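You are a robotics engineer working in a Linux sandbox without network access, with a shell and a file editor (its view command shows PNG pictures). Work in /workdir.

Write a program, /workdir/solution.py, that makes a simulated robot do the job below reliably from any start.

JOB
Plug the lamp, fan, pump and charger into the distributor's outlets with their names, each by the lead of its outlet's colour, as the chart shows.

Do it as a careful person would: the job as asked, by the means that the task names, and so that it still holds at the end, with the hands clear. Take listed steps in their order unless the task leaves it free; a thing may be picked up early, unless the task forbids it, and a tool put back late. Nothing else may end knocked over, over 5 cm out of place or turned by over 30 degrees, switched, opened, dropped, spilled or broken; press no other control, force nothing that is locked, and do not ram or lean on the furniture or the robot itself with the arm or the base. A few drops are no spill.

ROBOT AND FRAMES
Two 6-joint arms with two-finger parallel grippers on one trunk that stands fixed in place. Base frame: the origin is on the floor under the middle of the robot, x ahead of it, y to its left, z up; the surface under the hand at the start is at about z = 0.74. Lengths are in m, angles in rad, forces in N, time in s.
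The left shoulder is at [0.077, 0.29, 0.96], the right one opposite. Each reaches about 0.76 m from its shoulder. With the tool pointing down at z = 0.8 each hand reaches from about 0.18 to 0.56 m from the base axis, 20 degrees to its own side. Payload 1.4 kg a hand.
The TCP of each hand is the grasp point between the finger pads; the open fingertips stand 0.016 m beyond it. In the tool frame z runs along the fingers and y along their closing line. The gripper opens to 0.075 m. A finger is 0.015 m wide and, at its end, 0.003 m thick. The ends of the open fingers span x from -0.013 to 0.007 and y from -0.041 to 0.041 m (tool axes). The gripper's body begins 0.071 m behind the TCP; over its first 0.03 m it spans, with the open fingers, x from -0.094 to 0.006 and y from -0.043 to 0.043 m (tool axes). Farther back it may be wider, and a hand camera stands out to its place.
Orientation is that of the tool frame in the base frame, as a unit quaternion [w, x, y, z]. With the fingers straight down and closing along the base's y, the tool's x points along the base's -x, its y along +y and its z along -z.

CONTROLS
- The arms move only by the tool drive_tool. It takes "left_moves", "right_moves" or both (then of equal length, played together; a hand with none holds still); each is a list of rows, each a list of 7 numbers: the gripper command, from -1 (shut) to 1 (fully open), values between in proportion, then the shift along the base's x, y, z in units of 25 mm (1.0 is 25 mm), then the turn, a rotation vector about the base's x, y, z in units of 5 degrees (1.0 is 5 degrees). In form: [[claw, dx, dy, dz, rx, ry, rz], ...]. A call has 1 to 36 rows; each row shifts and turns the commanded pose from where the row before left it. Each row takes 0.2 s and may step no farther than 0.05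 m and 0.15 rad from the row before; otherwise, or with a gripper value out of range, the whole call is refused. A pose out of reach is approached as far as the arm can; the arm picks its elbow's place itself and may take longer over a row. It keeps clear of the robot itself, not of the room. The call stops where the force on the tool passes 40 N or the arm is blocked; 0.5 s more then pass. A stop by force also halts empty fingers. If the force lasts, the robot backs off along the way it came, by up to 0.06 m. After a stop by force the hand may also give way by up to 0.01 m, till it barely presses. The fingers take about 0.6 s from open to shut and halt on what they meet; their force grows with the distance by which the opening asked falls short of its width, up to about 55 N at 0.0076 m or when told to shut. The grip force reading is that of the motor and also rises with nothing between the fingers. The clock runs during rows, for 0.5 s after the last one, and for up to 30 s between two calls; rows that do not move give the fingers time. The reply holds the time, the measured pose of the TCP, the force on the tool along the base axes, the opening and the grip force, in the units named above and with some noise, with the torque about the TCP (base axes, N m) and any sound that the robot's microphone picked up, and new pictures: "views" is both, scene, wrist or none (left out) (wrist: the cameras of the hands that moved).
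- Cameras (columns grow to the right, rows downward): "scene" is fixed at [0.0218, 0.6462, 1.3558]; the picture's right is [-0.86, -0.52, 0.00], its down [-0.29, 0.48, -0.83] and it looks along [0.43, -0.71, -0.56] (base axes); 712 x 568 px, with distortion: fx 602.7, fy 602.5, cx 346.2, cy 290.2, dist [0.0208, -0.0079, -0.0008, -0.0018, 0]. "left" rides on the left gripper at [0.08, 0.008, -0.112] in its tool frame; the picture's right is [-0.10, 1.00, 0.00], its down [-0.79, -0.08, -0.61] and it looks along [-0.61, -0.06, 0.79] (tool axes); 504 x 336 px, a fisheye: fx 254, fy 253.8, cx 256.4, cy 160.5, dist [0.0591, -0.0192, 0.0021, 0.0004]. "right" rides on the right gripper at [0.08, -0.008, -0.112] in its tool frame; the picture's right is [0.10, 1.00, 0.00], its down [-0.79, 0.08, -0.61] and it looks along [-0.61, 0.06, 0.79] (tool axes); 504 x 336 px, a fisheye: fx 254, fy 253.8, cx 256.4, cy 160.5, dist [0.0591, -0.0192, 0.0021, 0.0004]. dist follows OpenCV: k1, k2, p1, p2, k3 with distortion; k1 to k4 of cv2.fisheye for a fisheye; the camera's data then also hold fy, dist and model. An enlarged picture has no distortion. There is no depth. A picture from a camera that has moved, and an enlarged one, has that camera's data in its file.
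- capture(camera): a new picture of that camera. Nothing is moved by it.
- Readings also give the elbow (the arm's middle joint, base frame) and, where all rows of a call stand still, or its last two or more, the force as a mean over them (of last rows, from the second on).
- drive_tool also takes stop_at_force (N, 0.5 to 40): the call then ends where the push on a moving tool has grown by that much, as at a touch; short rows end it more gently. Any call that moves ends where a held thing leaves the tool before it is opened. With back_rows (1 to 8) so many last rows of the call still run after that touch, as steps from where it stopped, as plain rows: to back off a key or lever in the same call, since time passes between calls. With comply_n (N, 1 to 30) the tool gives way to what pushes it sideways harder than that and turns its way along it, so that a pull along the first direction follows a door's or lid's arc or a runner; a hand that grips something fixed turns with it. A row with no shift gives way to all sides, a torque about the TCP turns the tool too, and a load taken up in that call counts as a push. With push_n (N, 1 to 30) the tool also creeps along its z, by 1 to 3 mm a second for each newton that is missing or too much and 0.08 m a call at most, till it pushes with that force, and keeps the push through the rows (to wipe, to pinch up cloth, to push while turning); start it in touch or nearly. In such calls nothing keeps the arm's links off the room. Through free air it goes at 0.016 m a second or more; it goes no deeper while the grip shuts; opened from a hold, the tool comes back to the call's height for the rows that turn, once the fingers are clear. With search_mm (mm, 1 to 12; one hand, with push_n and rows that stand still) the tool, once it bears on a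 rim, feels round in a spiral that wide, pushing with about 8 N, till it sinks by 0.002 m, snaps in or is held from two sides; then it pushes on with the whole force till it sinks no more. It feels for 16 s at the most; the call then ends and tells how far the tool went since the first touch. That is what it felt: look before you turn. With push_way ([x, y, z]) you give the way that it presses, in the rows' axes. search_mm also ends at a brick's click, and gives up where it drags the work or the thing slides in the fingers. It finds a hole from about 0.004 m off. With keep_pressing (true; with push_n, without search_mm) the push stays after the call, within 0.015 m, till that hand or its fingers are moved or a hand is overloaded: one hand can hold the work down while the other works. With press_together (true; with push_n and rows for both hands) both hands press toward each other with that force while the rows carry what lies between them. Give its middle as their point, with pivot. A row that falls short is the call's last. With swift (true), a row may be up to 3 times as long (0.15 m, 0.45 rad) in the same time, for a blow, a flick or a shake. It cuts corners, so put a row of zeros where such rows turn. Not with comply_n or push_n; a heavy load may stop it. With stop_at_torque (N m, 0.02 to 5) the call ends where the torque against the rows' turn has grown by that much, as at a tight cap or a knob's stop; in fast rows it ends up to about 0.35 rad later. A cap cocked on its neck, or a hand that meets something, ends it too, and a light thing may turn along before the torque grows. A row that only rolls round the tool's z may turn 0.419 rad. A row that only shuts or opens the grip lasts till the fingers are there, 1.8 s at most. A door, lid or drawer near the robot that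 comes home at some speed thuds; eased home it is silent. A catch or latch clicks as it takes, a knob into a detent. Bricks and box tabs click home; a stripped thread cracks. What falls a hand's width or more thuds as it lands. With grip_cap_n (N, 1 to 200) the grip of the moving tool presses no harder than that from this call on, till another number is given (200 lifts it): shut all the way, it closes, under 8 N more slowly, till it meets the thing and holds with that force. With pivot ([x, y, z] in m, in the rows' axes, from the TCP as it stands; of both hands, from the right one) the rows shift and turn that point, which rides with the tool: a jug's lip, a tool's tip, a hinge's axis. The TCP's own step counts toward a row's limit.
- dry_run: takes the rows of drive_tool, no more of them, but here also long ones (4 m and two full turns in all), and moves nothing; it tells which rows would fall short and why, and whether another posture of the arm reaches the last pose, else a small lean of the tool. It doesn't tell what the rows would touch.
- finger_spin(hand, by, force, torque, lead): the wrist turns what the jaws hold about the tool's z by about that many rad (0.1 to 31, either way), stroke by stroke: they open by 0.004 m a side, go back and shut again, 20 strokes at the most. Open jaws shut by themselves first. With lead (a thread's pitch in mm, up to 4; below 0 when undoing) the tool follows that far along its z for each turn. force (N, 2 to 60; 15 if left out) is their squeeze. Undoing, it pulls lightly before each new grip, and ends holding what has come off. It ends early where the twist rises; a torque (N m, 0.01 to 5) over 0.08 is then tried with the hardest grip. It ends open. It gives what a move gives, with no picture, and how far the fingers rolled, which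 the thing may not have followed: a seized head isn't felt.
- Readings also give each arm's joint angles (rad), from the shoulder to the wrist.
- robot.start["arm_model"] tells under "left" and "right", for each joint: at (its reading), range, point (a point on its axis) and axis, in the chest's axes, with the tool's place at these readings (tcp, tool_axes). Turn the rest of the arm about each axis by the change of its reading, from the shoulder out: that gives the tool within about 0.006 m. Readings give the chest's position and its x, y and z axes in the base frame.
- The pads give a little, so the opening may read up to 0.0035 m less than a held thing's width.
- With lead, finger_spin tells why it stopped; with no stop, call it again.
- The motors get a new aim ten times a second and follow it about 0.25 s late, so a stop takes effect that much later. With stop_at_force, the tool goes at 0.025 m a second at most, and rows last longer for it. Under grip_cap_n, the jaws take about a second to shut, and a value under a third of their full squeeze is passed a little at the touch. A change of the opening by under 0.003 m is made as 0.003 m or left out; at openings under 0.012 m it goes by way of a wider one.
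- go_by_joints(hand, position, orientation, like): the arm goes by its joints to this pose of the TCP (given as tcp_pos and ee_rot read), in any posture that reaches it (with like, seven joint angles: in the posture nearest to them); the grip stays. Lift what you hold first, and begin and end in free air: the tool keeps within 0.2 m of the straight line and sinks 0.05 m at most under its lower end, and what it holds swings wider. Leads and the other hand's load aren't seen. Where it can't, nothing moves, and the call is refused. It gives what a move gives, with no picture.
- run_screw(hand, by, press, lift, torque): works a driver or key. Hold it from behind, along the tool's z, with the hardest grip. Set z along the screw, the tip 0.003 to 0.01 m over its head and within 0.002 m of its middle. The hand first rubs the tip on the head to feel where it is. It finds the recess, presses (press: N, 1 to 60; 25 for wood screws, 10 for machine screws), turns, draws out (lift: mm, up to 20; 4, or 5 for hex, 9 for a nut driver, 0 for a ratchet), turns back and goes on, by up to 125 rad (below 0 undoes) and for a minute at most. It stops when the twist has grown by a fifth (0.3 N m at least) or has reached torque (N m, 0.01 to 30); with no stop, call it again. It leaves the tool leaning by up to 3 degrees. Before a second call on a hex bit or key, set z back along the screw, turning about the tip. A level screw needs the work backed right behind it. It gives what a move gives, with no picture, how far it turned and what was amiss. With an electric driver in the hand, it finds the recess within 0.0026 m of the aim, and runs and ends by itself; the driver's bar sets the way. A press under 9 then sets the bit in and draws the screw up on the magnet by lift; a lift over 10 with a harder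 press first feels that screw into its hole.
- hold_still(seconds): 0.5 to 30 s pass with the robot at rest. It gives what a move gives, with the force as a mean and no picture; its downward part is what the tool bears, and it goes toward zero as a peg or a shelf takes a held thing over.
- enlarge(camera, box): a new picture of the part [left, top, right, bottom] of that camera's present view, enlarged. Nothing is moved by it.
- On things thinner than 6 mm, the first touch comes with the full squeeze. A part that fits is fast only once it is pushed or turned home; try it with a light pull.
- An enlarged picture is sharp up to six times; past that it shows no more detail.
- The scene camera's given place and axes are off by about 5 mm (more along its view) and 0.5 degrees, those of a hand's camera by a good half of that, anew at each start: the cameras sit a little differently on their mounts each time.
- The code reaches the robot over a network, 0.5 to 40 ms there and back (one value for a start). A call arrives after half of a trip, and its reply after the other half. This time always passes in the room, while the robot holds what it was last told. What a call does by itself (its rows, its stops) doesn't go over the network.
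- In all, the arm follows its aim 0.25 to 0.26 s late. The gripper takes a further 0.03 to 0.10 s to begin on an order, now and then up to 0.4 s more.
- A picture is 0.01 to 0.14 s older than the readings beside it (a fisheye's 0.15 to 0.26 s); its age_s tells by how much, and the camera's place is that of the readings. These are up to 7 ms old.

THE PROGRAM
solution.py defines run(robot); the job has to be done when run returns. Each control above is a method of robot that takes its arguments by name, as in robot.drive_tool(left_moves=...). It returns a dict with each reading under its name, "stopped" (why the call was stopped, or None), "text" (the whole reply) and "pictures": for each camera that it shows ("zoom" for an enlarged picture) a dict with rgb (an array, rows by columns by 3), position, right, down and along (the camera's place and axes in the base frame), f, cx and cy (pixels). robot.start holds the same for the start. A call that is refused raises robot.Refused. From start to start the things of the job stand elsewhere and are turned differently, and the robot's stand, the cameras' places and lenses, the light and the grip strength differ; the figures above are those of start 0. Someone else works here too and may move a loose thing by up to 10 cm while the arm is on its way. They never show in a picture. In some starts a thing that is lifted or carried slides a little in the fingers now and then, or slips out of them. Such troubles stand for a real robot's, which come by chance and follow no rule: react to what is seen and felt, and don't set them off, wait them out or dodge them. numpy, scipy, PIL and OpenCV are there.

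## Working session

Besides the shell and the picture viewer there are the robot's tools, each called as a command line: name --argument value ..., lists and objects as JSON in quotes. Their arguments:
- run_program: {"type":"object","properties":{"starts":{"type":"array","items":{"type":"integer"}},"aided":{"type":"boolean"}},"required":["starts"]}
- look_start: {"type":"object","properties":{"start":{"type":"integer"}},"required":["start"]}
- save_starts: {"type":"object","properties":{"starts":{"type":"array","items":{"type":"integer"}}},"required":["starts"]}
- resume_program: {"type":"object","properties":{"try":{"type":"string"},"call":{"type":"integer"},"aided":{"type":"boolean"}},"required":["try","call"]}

Start 0 reads:
time: 0.0
left_tcp_pos: [0.3012, 0.1413, 1.0062]
left_ee_rot: [-0.002, 0.001, 1.0, -0.001]
left_force: [0.3, 1.0, -1.5]
left_wrist_torque: [0.03, 0.01, 0.0]
left_grip_width: 0.075
left_gripper_force: 0.1
left_joint angles: [0.506, 0.215, 0.0, 1.482, 1.447, 1.567, 0.504]
left_elbow: [0.1269, 0.2629, 1.218]
right_tcp_pos: [0.2981, -0.1506, 1.0063]
right_ee_rot: [0.001, -0.001, 1.0, -0.001]
right_force: [-0.7, 0.2, 0.0]
right_wrist_torque: [-0.01, 0.01, 0.0]
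right_grip_width: 0.075
right_gripper_force: 0.1
right_joint angles: [0.489, 0.185, 0.0, 1.517, 1.438, 1.573, 0.487]
right_elbow: [0.12, -0.2678, 1.2199]
chest position: [0.0, -0.0001, 0.9601]
chest axes: [[1.0, -0.0002, 0.0], [0.0002, 1.0, 0.0], [0.0, 0.0, 1.0]]
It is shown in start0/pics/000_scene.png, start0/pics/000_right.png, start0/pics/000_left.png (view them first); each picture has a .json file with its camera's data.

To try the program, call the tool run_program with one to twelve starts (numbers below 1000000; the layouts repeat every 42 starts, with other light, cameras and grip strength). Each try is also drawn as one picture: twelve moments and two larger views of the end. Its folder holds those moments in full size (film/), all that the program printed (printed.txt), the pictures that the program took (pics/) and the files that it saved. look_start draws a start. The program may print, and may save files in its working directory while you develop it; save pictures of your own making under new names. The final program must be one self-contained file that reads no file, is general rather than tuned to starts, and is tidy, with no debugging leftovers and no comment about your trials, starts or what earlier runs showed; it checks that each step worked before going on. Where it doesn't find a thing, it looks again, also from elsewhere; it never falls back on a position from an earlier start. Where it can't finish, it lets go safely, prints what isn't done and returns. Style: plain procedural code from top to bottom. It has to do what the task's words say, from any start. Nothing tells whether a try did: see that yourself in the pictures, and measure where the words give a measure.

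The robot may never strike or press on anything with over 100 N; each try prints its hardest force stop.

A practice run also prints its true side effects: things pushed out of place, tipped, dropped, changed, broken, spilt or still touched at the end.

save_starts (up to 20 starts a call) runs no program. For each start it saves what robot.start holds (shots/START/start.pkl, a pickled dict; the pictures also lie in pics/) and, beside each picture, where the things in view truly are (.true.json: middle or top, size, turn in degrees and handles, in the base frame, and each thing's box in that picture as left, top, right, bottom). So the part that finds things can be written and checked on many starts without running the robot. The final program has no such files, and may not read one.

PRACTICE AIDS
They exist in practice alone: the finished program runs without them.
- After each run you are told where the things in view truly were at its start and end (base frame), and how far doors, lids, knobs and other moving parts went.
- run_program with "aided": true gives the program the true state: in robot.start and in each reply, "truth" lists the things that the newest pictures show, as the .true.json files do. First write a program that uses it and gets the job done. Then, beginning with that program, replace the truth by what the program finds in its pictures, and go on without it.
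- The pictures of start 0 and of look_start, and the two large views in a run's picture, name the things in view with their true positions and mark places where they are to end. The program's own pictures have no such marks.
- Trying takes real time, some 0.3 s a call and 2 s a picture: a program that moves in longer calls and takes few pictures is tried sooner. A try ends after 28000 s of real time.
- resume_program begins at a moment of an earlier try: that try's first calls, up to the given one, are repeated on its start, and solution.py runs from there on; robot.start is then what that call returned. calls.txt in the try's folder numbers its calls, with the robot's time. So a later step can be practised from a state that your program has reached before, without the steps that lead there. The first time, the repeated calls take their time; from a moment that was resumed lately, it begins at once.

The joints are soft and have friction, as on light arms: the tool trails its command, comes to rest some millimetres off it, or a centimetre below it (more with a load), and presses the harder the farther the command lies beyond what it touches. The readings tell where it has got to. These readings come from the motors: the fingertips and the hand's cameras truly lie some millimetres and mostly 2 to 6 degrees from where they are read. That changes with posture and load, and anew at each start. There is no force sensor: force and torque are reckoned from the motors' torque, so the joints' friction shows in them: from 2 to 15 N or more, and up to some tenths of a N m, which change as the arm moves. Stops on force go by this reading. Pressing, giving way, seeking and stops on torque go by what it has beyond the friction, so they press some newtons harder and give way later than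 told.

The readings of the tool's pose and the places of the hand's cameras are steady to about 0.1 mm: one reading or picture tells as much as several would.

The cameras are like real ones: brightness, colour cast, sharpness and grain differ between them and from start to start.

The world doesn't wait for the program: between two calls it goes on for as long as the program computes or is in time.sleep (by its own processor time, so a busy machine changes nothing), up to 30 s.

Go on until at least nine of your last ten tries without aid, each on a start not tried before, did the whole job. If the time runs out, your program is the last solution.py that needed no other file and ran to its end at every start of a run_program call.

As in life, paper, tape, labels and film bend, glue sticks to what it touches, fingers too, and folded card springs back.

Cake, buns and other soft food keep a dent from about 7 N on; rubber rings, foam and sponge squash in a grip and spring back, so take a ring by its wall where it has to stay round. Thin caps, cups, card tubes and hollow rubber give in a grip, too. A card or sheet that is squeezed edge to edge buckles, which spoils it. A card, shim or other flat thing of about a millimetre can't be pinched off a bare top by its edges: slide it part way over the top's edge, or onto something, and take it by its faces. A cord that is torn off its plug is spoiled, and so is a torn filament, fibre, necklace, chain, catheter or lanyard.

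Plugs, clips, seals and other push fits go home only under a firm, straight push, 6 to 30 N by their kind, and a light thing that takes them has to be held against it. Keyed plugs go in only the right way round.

```bash
cd /workdir; ls -laR . | head -50; cat start0/pics/*.json; nproc; free -g; python3 -c "import sys, numpy, scipy, cv2, PIL; print(sys.version, numpy.__version__, scipy.__version__, cv2.__version__, PIL.__version__)"; pip list 2>/dev/null
```

```text
.:
total 16
drwxr-xr-x  4 agent agent 4096 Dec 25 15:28 .
drwxr-xr-x 22 root  root  4096 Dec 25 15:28 ..
drwxr-xr-x  2 agent agent 4096 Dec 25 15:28 pics
drwxr-xr-x  3 agent agent 4096 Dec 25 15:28 start0

./pics:
total 8
drwxr-xr-x 2 agent agent 4096 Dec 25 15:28 .
drwxr-xr-x 4 agent agent 4096 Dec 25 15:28 ..

./start0:
total 12
drwxr-xr-x 3 agent agent 4096 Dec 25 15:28 .
drwxr-xr-x 4 agent agent 4096 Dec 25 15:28 ..
drwxr-xr-x 2 agent agent 4096 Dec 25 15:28 pics

./start0/pics:
total 1144
drwxr-xr-x 2 agent agent   4096 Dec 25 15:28 .
drwxr-xr-x 3 agent agent   4096 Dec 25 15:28 ..
-rw-r--r-- 1 agent agent    275 Jan  1  1970 000_left.json
-rw-r--r-- 1 agent agent 260989 Jan  1  1970 000_left.png
-rw-r--r-- 1 agent agent    276 Jan  1  1970 000_right.json
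-rw-r--r-- 1 agent agent 239836 Jan  1  1970 000_right.png
-rw-r--r-- 1 agent agent    279 Jan  1  1970 000_scene.json
-rw-r--r-- 1 agent agent 645394 Jan  1  1970 000_scene.png
{"position": [0.2221, 0.1496, 1.1183], "right": [0.0998, 0.995, -0.0025], "down": [0.7886, -0.0775, 0.6099], "along": [0.6067, -0.0628, -0.7924], "f": 254.0, "cx": 256.4, "cy": 160.5, "fy": 253.8, "dist": [0.0591, -0.0192, 0.0021, 0.0004], "model": "fisheye", "age_s": 0.215}{"position": [0.2179, -0.1582, 1.1181], "right": [-0.0992, 0.9951, -0.0021], "down": [0.7858, 0.0796, 0.6134], "along": [0.6106, 0.0592, -0.7898], "f": 254.0, "cx": 256.4, "cy": 160.5, "fy": 253.8, "dist": [0.0591, -0.0192, 0.0021, 0.0004], "model": "fisheye", "age_s": 0.212}{"position": [0.0218, 0.6462, 1.3558], "right": [-0.8553, -0.5181, 0.0], "down": [-0.2891, 0.4772, -0.8299], "along": [0.4299, -0.7098, -0.5579], "f": 602.7, "cx": 346.2, "cy": 290.2, "fy": 602.5, "dist": [0.0208, -0.0079, -0.0008, -0.0018, 0], "model": "radial", "age_s": 0.125}2
               total        used        free      shared  buff/cache   available
Mem:               3           0           3           0           0           3
Swap:              0           0           0
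3.13.15 (main, Aug  5 2026, 12:25:43) [GCC 15.3.0] 2.3.5 1.16.1 4.12.0 12.3.0
```

View /workdir/start0/pics/000_scene.png

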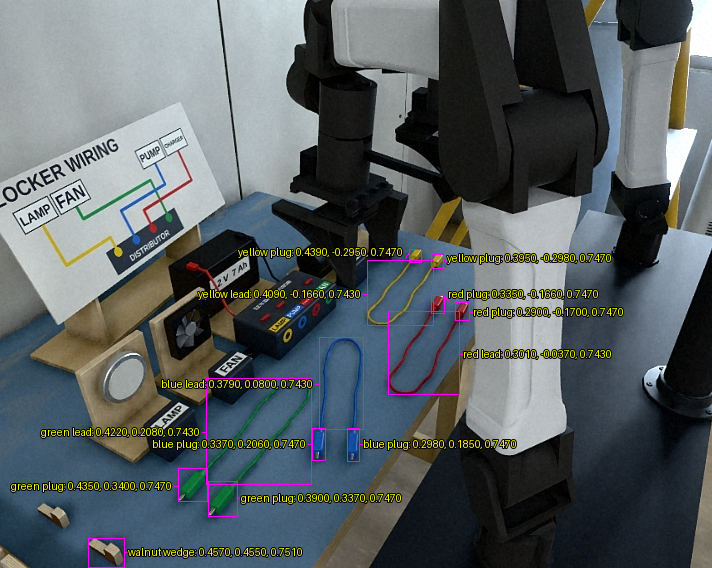

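View /workdir/start0/pics/000_right.png

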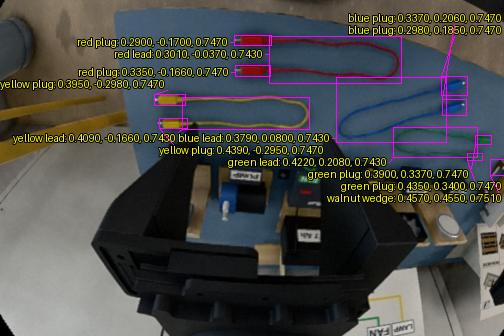

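View /workdir/start0/pics/000_left.png

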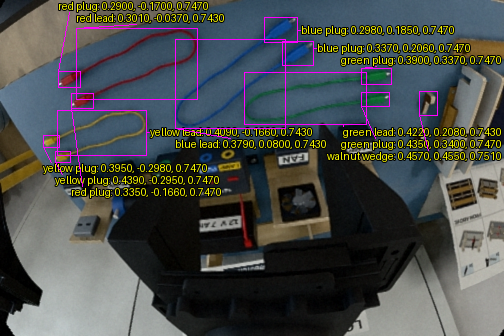

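save_starts --starts '[0,1,2,3,4,5,6,7,8,9,10,11,12,13,14,15,16,17,18,19]'

```text
shots/0: start.pkl, pics/000_scene.true.json, pics/000_right.true.json, pics/000_left.true.json
shots/1: start.pkl, pics/000_scene.true.json, pics/000_right.true.json, pics/000_left.true.json
shots/2: start.pkl, pics/000_scene.true.json, pics/000_right.true.json, pics/000_left.true.json
shots/3: start.pkl, pics/000_scene.true.json, pics/000_right.true.json, pics/000_left.true.json
shots/4: start.pkl, pics/000_scene.true.json, pics/000_right.true.json, pics/000_left.true.json
shots/5: start.pkl, pics/000_scene.true.json, pics/000_right.true.json, pics/000_left.true.json
shots/6: start.pkl, pics/000_scene.true.json, pics/000_right.true.json, pics/000_left.true.json
shots/7: start.pkl, pics/000_scene.true.json, pics/000_right.true.json, pics/000_left.true.json
shots/8: start.pkl, pics/000_scene.true.json, pics/000_right.true.json, pics/000_left.true.json
shots/9: start.pkl, pics/000_scene.true.json, pics/000_right.true.json, pics/000_left.true.json
shots/10: start.pkl, pics/000_scene.true.json, pics/000_right.true.json, pics/000_left.true.json
shots/11: start.pkl, pics/000_scene.true.json, pics/000_right.true.json, pics/000_left.true.json
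shots/12: start.pkl, pics/000_scene.true.json, pics/000_right.true.json, pics/000_left.true.json
shots/13: start.pkl, pics/000_scene.true.json, pics/000_right.true.json, pics/000_left.true.json
shots/14: start.pkl, pics/000_scene.true.json, pics/000_right.true.json, pics/000_left.true.json
shots/15: start.pkl, pics/000_scene.true.json, pics/000_right.true.json, pics/000_left.true.json
shots/16: start.pkl, pics/000_scene.true.json, pics/000_right.true.json, pics/000_left.true.json
shots/17: start.pkl, pics/000_scene.true.json, pics/000_right.true.json, pics/000_left.true.json
shots/18: start.pkl, pics/000_scene.true.json, pics/000_right.true.json, pics/000_left.true.json
shots/19: start.pkl, pics/000_scene.true.json, pics/000_right.true.json, pics/000_left.true.json
```

```bash
cd /workdir; ls -R shots/0; cat shots/0/pics/000_scene.true.json; echo; python3 -c "
import pickle, numpy as np
s=pickle.load(open('shots/0/start.pkl','rb'))
for k,v in s.items():
    if k=='pictures':
        for c,p in v.items():
            print(c,{a:(b if a!='rgb' else b.shape) for a,b in p.items()})
    else: print(k,':',v)
"
```

```text
shots/0:
pics
start.pkl

shots/0/pics:
000_left.json
000_left.png
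000_left.true.json
000_right.json
000_right.png
000_right.true.json
000_scene.json
000_scene.png
000_scene.true.json
{"time_s": 0.0, "things": [{"name": "yellow lead", "centre": [0.409, -0.166, 0.743], "corners": [[0.438, -0.271, 0.747], [0.422, -0.075, 0.742], [0.388, -0.076, 0.742], [0.393, -0.274, 0.747]], "top_z": 0.747, "box": [367, 260, 433, 325]}, {"name": "yellow plug", "centre": [0.395, -0.298, 0.747], "size": [0.014, 0.014, 0.052], "yaw": -176.0, "tilt": 90, "foot_top_z": [0.74, 0.754], "box": [431, 254, 443, 268]}, {"name": "yellow plug", "centre": [0.439, -0.295, 0.747], "size": [0.014, 0.014, 0.052], "yaw": -176.0, "tilt": 90, "foot_top_z": [0.74, 0.754], "box": [409, 249, 421, 262]}, {"name": "green lead", "centre": [0.422, 0.208, 0.743], "corners": [[0.443, 0.119, 0.742], [0.436, 0.317, 0.747], [0.391, 0.313, 0.747], [0.415, 0.117, 0.742]], "top_z": 0.747, "box": [206, 378, 311, 484]}, {"name": "green plug", "centre": [0.39, 0.337, 0.747], "size": [0.014, 0.014, 0.052], "yaw": 4.0, "tilt": 90, "foot_top_z": [0.74, 0.754], "box": [208, 481, 237, 516]}, {"name": "green plug", "centre": [0.435, 0.34, 0.747], "size": [0.014, 0.014, 0.052], "yaw": 4.0, "tilt": 90, "foot_top_z": [0.74, 0.754], "box": [178, 468, 207, 501]}, {"name": "blue lead", "centre": [0.379, 0.08, 0.743], "corners": [[0.434, 0.007, 0.742], [0.349, 0.185, 0.747], [0.309, 0.164, 0.747], [0.409, -0.006, 0.742]], "top_z": 0.747, "box": [319, 337, 363, 429]}, {"name": "blue plug", "centre": [0.298, 0.185, 0.747], "size": [0.014, 0.014, 0.052], "yaw": 28.0, "tilt": 90, "foot_top_z": [0.74, 0.754], "box": [347, 428, 359, 461]}, {"name": "blue plug", "centre": [0.337, 0.206, 0.747], "size": [0.014, 0.014, 0.052], "yaw": 28.0, "tilt": 90, "foot_top_z": [0.74, 0.754], "box": [312, 428, 325, 460]}, {"name":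 "red lead", "centre": [0.301, -0.037, 0.743], "corners": [[0.333, -0.142, 0.747], [0.308, 0.057, 0.742], [0.277, 0.053, 0.742], [0.288, -0.146, 0.747]], "top_z": 0.747, "box": [388, 311, 459, 394]}, {"name": "red plug", "centre": [0.29, -0.17, 0.747], "size": [0.014, 0.014, 0.052], "yaw": -175.0, "tilt": 90, "foot_top_z": [0.74, 0.754], "box": [455, 302, 469, 320]}, {"name": "red plug", "centre": [0.335, -0.166, 0.747], "size": [0.014, 0.014, 0.052], "yaw": -175.0, "tilt": 90, "foot_top_z": [0.74, 0.754], "box": [431, 295, 444, 313]}, {"name": "walnut wedge", "centre": [0.457, 0.455, 0.751], "size": [0.046, 0.009, 0.022], "yaw": 0.0, "tilt": 0, "foot_top_z": [0.74, 0.762], "box": [88, 538, 124, 567]}]}
stopped : None
text : time: 0.0
left_tcp_pos: [0.3012, 0.1413, 1.0062]
left_ee_rot: [-0.002, 0.001, 1.0, -0.001]
left_force: [0.3, 1.0, -1.5]
left_wrist_torque: [0.03, 0.01, 0.0]
left_grip_width: 0.075
left_gripper_force: 0.1
left_joint angles: [0.506, 0.215, 0.0, 1.482, 1.447, 1.567, 0.504]
left_elbow: [0.1269, 0.2629, 1.218]
right_tcp_pos: [0.2981, -0.1506, 1.0063]
right_ee_rot: [0.001, -0.001, 1.0, -0.001]
right_force: [-0.7, 0.2, 0.0]
right_wrist_torque: [-0.01, 0.01, 0.0]
right_grip_width: 0.075
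right_gripper_force: 0.1
right_joint angles: [0.489, 0.185, 0.0, 1.517, 1.438, 1.573, 0.487]
right_elbow: [0.12, -0.2678, 1.2199]
chest position: [0.0, -0.0001, 0.9601]
chest axes: [[1.0, -0.0002, 0.0], [0.0002, 1.0, 0.0], [0.0, 0.0, 1.0]]
time : 0.0
left_tcp_pos : [0.3012, 0.1413, 1.0062]
left_ee_rot : [-0.002, 0.001, 1.0, -0.001]
left_force : [0.3, 1.0, -1.5]
left_wrist_torque : [0.03, 0.01, 0.0]
left_grip_width : 0.075
left_gripper_force : 0.1
left_joint angles : [0.506, 0.215, 0.0, 1.482, 1.447, 1.567, 0.504]
left_elbow : [0.1269, 0.2629, 1.218]
right_tcp_pos : [0.2981, -0.1506, 1.0063]
right_ee_rot : [0.001, -0.001, 1.0, -0.001]
right_force : [-0.7, 0.2, 0.0]
right_wrist_torque : [-0.01, 0.01, 0.0]
right_grip_width : 0.075
right_gripper_force : 0.1
right_joint angles : [0.489, 0.185, 0.0, 1.517, 1.438, 1.573, 0.487]
right_elbow : [0.12, -0.2678, 1.2199]
chest position : [0.0, -0.0001, 0.9601]
chest axes : [[1.0, -0.0002, 0.0], [0.0002, 1.0, 0.0], [0.0, 0.0, 1.0]]
scene {'position': array([0.0218, 0.6462, 1.3558]), 'right': array([-0.8553, -0.5181,  0.    ]), 'down': array([-0.2891,  0.4772, -0.8299]), 'along': array([ 0.4299, -0.7098, -0.5579]), 'f': 602.7, 'cx': 346.2, 'cy': 290.2, 'fy': 602.5, 'dist': array([ 0.0208, -0.0079, -0.0008, -0.0018,  0.    ]), 'model': 'radial', 'age_s': 0.125, 'rgb': (568, 712, 3)}
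right {'position': array([ 0.2179, -0.1582,  1.1181]), 'right': array([-0.0992,  0.9951, -0.0021]), 'down': array([0.7858, 0.0796, 0.6134]), 'along': array([ 0.6106,  0.0592, -0.7898]), 'f': 254.0, 'cx': 256.4, 'cy': 160.5, 'fy': 253.8, 'dist': array([ 0.0591, -0.0192,  0.0021,  0.0004]), 'model': 'fisheye', 'age_s': 0.212, 'rgb': (336, 504, 3)}
left {'position': array([0.2221, 0.1496, 1.1183]), 'right': array([ 0.0998,  0.995 , -0.0025]), 'down': array([ 0.7886, -0.0775,  0.6099]), 'along': array([ 0.6067, -0.0628, -0.7924]), 'f': 254.0, 'cx': 256.4, 'cy': 160.5, 'fy': 253.8, 'dist': array([ 0.0591, -0.0192,  0.0021,  0.0004]), 'model': 'fisheye', 'age_s': 0.215, 'rgb': (336, 504, 3)}
arm_model : {'left': {'at': [0.50562, 0.21502, 0.0, 1.48213, 1.44618, 1.56748, 0.5037], 'range': [[-2.58309, 3.01942], [-1.53589, 2.05949], [0.0, 0.0], [0.03491, 3.05433], [-1.53589, 1.53589], [0.03491, 3.10669], [-2.05949, 2.05949]], 'point': [[0.06, 0.3, -0.0409], [0.0775, 0.2903, 0.0], [0.0775, 0.2903, 0.0], [0.1268, 0.263, 0.2579], [0.346, 0.1416, 0.2866], [0.3805, 0.1226, 0.2125], [0.3458, 0.1416, 0.1773]], 'axis': [[0.0, 0.0, -1.0], [0.4844, 0.8749, 0.0], [0.0, 0.0, 0.0], [0.4844, 0.8749, 0.0], [0.4844, 0.8749, 0.0], [0.8749, -0.4844, -0.0017], [0.0031, 0.0021, 1.0]], 'slides': [False, False, False, False, False, False, False], 'tcp': [0.3014, 0.1415, 0.0464], 'tool_axes': [[-1.0, 0.0019, 0.0031], [0.0019, 1.0, -0.0021], [-0.0031, -0.0021, -1.0]]}, 'right': {'at': [0.48869, 0.18483, 0.0, 1.51739, 1.43885, 1.57307, 0.48695], 'range': [[-2.58309, 3.01942], [-1.53589, 2.05949], [0.0, 0.0], [0.03491, 3.05433], [-1.53589, 1.53589], [0.03491, 3.10669], [-2.05949, 2.05949]], 'point': [[0.06, -0.3, -0.0409], [0.0776, -0.2906, 0.0], [0.0776, -0.2906, 0.0], [0.1205, -0.2678, 0.2595], [0.3419,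 -0.1501, 0.2869], [0.3768, -0.1315, 0.2129], [0.342, -0.1501, 0.1776]], 'axis': [[0.0, 0.0, 1.0], [-0.4695, 0.8829, 0.0], [0.0, 0.0, 0.0], [-0.4695, 0.8829, 0.0], [-0.4695, 0.8829, 0.0], [-0.8829, -0.4695, -0.0006], [0.0016, -0.0017, -1.0]], 'slides': [False, False, False, False, False, False, False], 'tcp': [0.2982, -0.1504, 0.0465], 'tool_axes': [[-1.0, -0.0018, -0.0016], [-0.0018, 1.0, -0.0017], [0.0016, -0.0017, -1.0]]}}
```

View /workdir/shots/0/pics/000_scene.png

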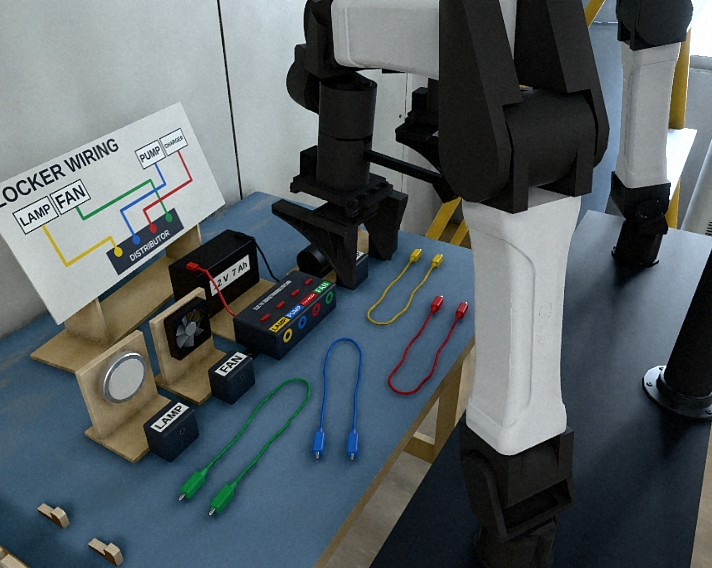

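```bash
cd /workdir; mkdir -p v; cat > mont.py <<'E'
import sys, cv2, numpy as np
def mont(ims, cols, out=None):
    h=max(i.shape[0] for i in ims); w=max(i.shape[1] for i in ims)
    rows=(len(ims)+cols-1)//cols
    M=np.zeros((rows*h,cols*w,3),np.uint8)
    for k,i in enumerate(ims):
        M[(k//cols)*h:(k//cols)*h+i.shape[0],(k%cols)*w:(k%cols)*w+i.shape[1]]=i
    if out: cv2.imwrite(out,M)
    return M
if __name__=='__main__':
    mont([cv2.imread(f) for f in sys.argv[3:]], int(sys.argv[2]), sys.argv[1])
E
python3 mont.py v/a.png 3 shots/{1,2,3,4,5,6}/pics/000_scene.png; python3 mont.py v/b.png 3 shots/{7,8,9,10,11,12}/pics/000_scene.png
```

```text
(no output)
```

View /workdir/v/a.png

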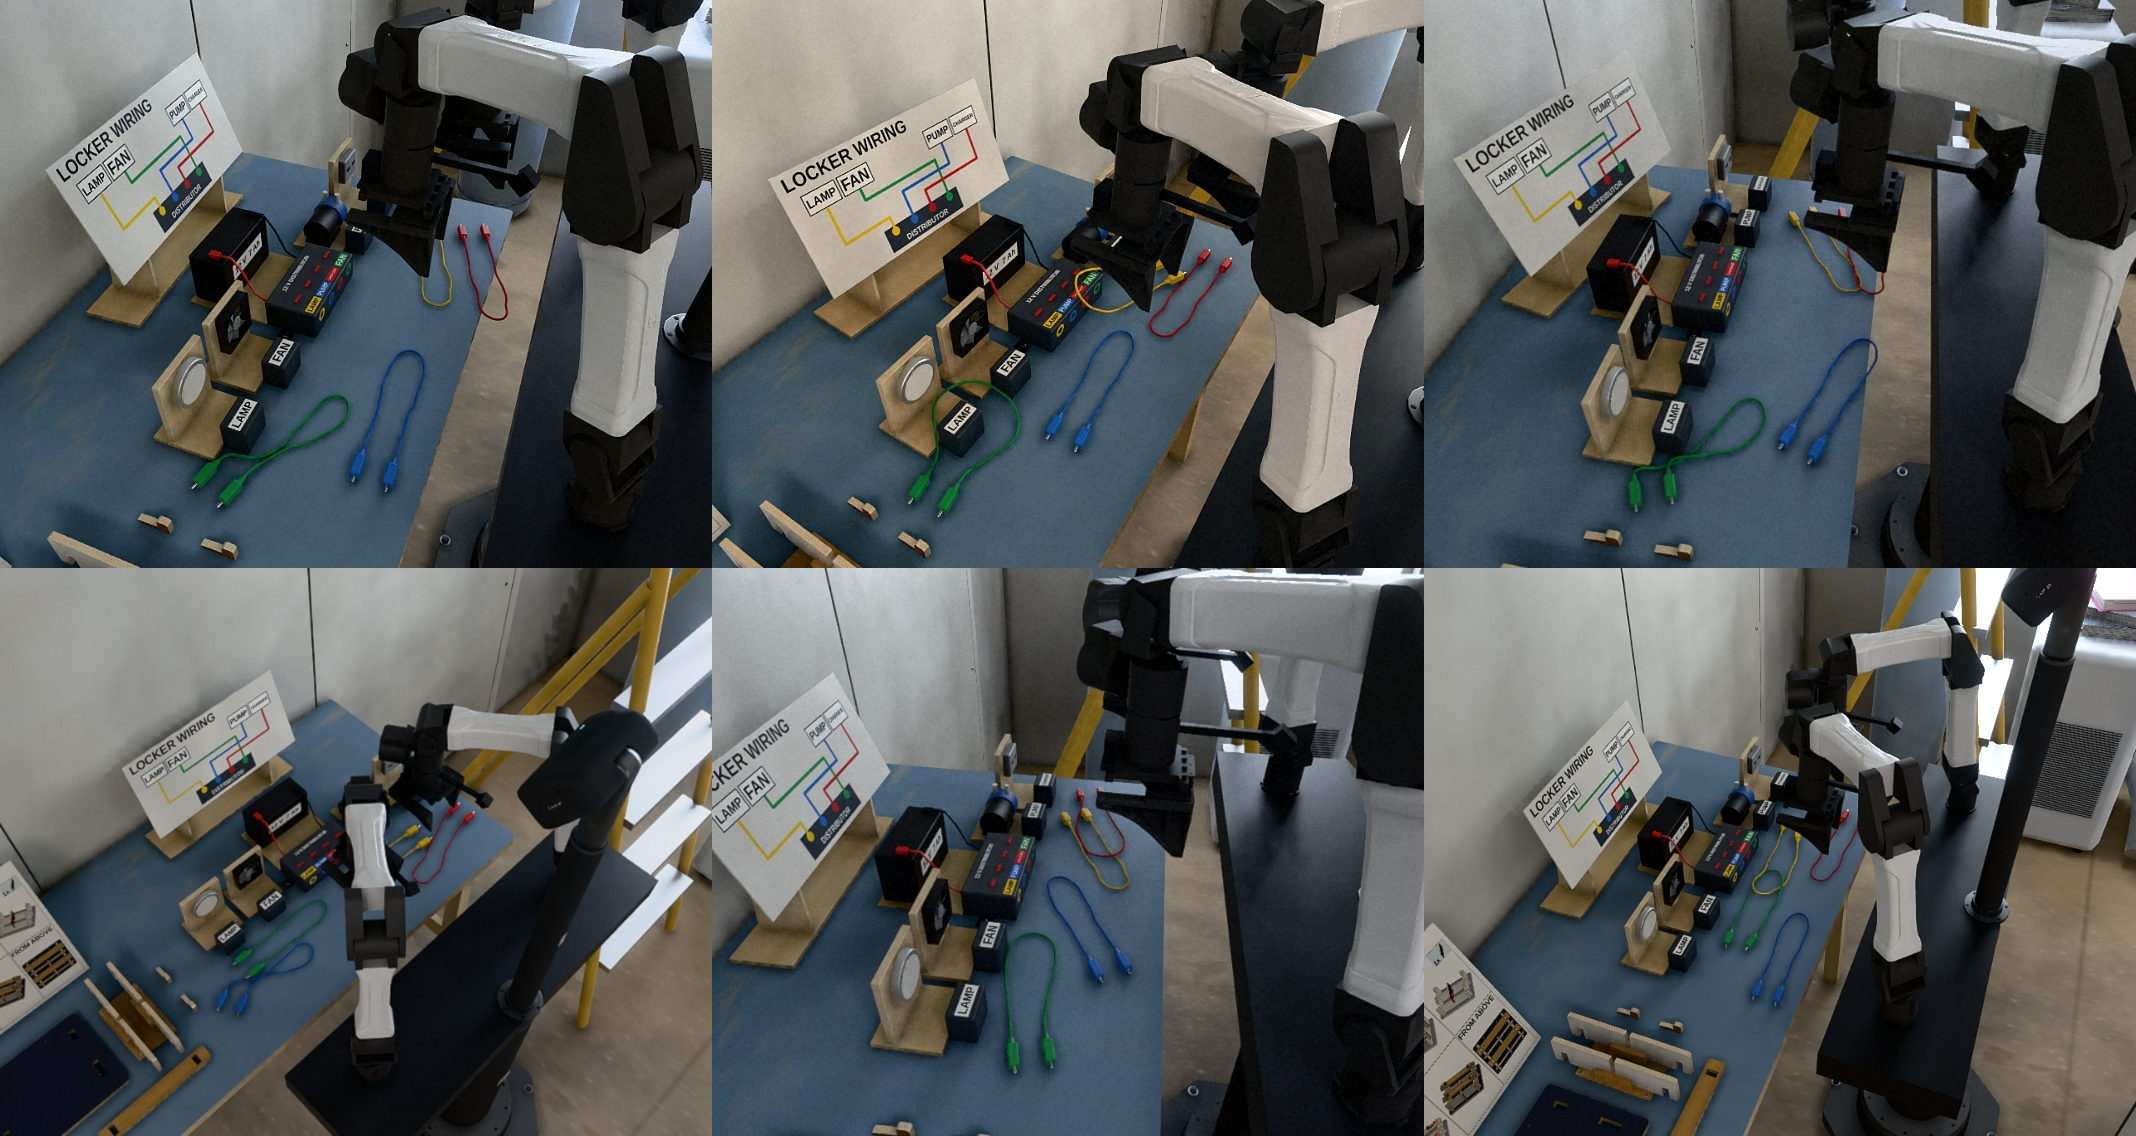

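View /workdir/v/b.png

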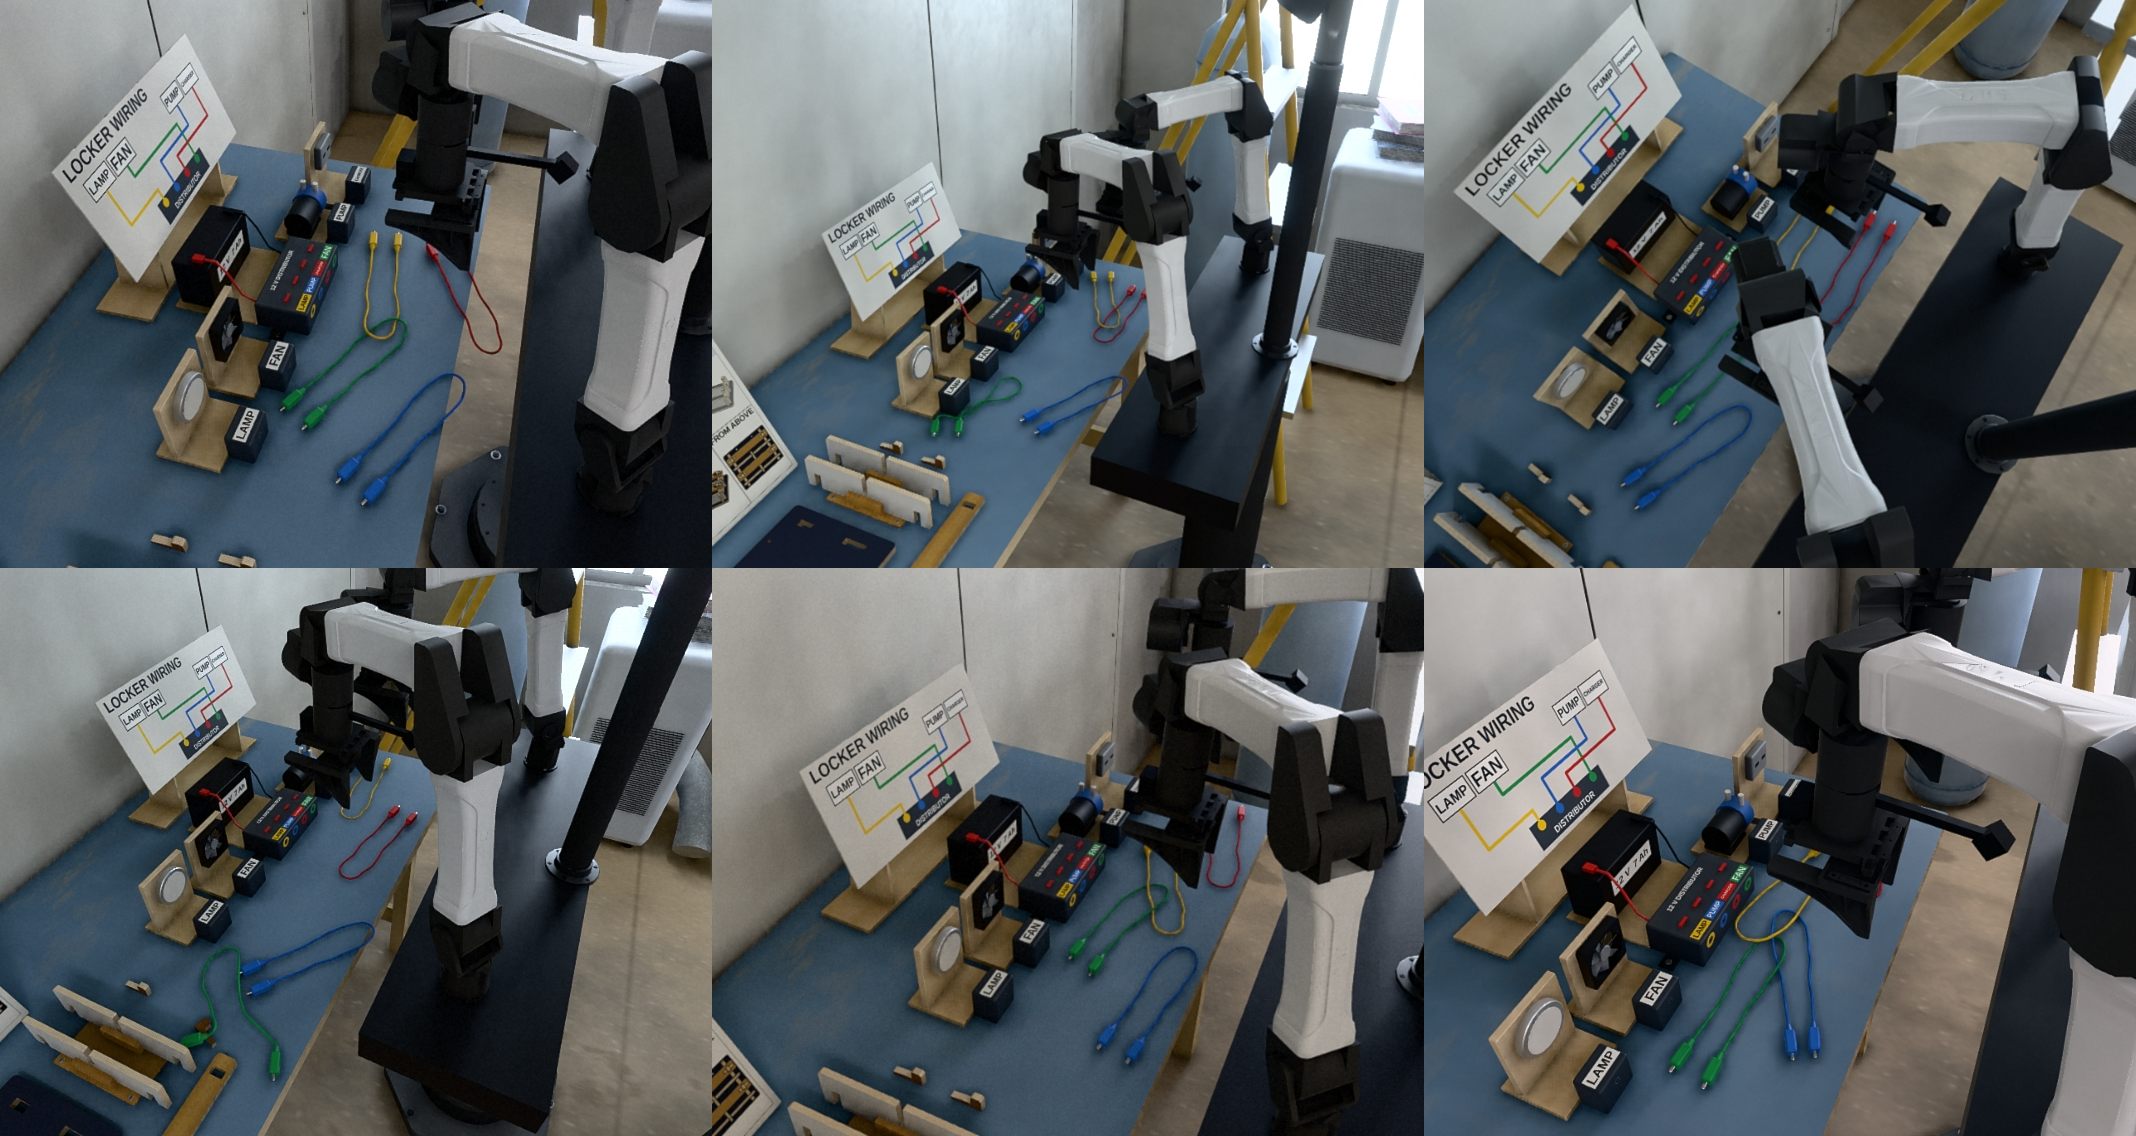

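save_starts --starts '[20,21,22,23,24,25,26,27,28,29,30,31,32,33,34,35,36,37,38,39]'

```text
shots/20: start.pkl, pics/000_scene.true.json, pics/000_right.true.json, pics/000_left.true.json
shots/21: start.pkl, pics/000_scene.true.json, pics/000_right.true.json, pics/000_left.true.json
shots/22: start.pkl, pics/000_scene.true.json, pics/000_right.true.json, pics/000_left.true.json
shots/23: start.pkl, pics/000_scene.true.json, pics/000_right.true.json, pics/000_left.true.json
shots/24: start.pkl, pics/000_scene.true.json, pics/000_right.true.json, pics/000_left.true.json
shots/25: start.pkl, pics/000_scene.true.json, pics/000_right.true.json, pics/000_left.true.json
shots/26: start.pkl, pics/000_scene.true.json, pics/000_right.true.json, pics/000_left.true.json
shots/27: start.pkl, pics/000_scene.true.json, pics/000_right.true.json, pics/000_left.true.json
shots/28: start.pkl, pics/000_scene.true.json, pics/000_right.true.json, pics/000_left.true.json
shots/29: start.pkl, pics/000_scene.true.json, pics/000_right.true.json, pics/000_left.true.json
shots/30: start.pkl, pics/000_scene.true.json, pics/000_right.true.json, pics/000_left.true.json
shots/31: start.pkl, pics/000_scene.true.json, pics/000_right.true.json, pics/000_left.true.json
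shots/32: start.pkl, pics/000_scene.true.json, pics/000_right.true.json, pics/000_left.true.json
shots/33: start.pkl, pics/000_scene.true.json, pics/000_right.true.json, pics/000_left.true.json
shots/34: start.pkl, pics/000_scene.true.json, pics/000_right.true.json, pics/000_left.true.json
shots/35: start.pkl, pics/000_scene.true.json, pics/000_right.true.json, pics/000_left.true.json
shots/36: start.pkl, pics/000_scene.true.json, pics/000_right.true.json, pics/000_left.true.json
shots/37: start.pkl, pics/000_scene.true.json, pics/000_right.true.json, pics/000_left.true.json
shots/38: start.pkl, pics/000_scene.true.json, pics/000_right.true.json, pics/000_left.true.json
shots/39: start.pkl, pics/000_scene.true.json, pics/000_right.true.json, pics/000_left.true.json
```

save_starts --starts '[40,41,42,43,44]'

```text
shots/40: start.pkl, pics/000_scene.true.json, pics/000_right.true.json, pics/000_left.true.json
shots/41: start.pkl, pics/000_scene.true.json, pics/000_right.true.json, pics/000_left.true.json
shots/42: start.pkl, pics/000_scene.true.json, pics/000_right.true.json, pics/000_left.true.json
shots/43: start.pkl, pics/000_scene.true.json, pics/000_right.true.json, pics/000_left.true.json
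shots/44: start.pkl, pics/000_scene.true.json, pics/000_right.true.json, pics/000_left.true.json
```

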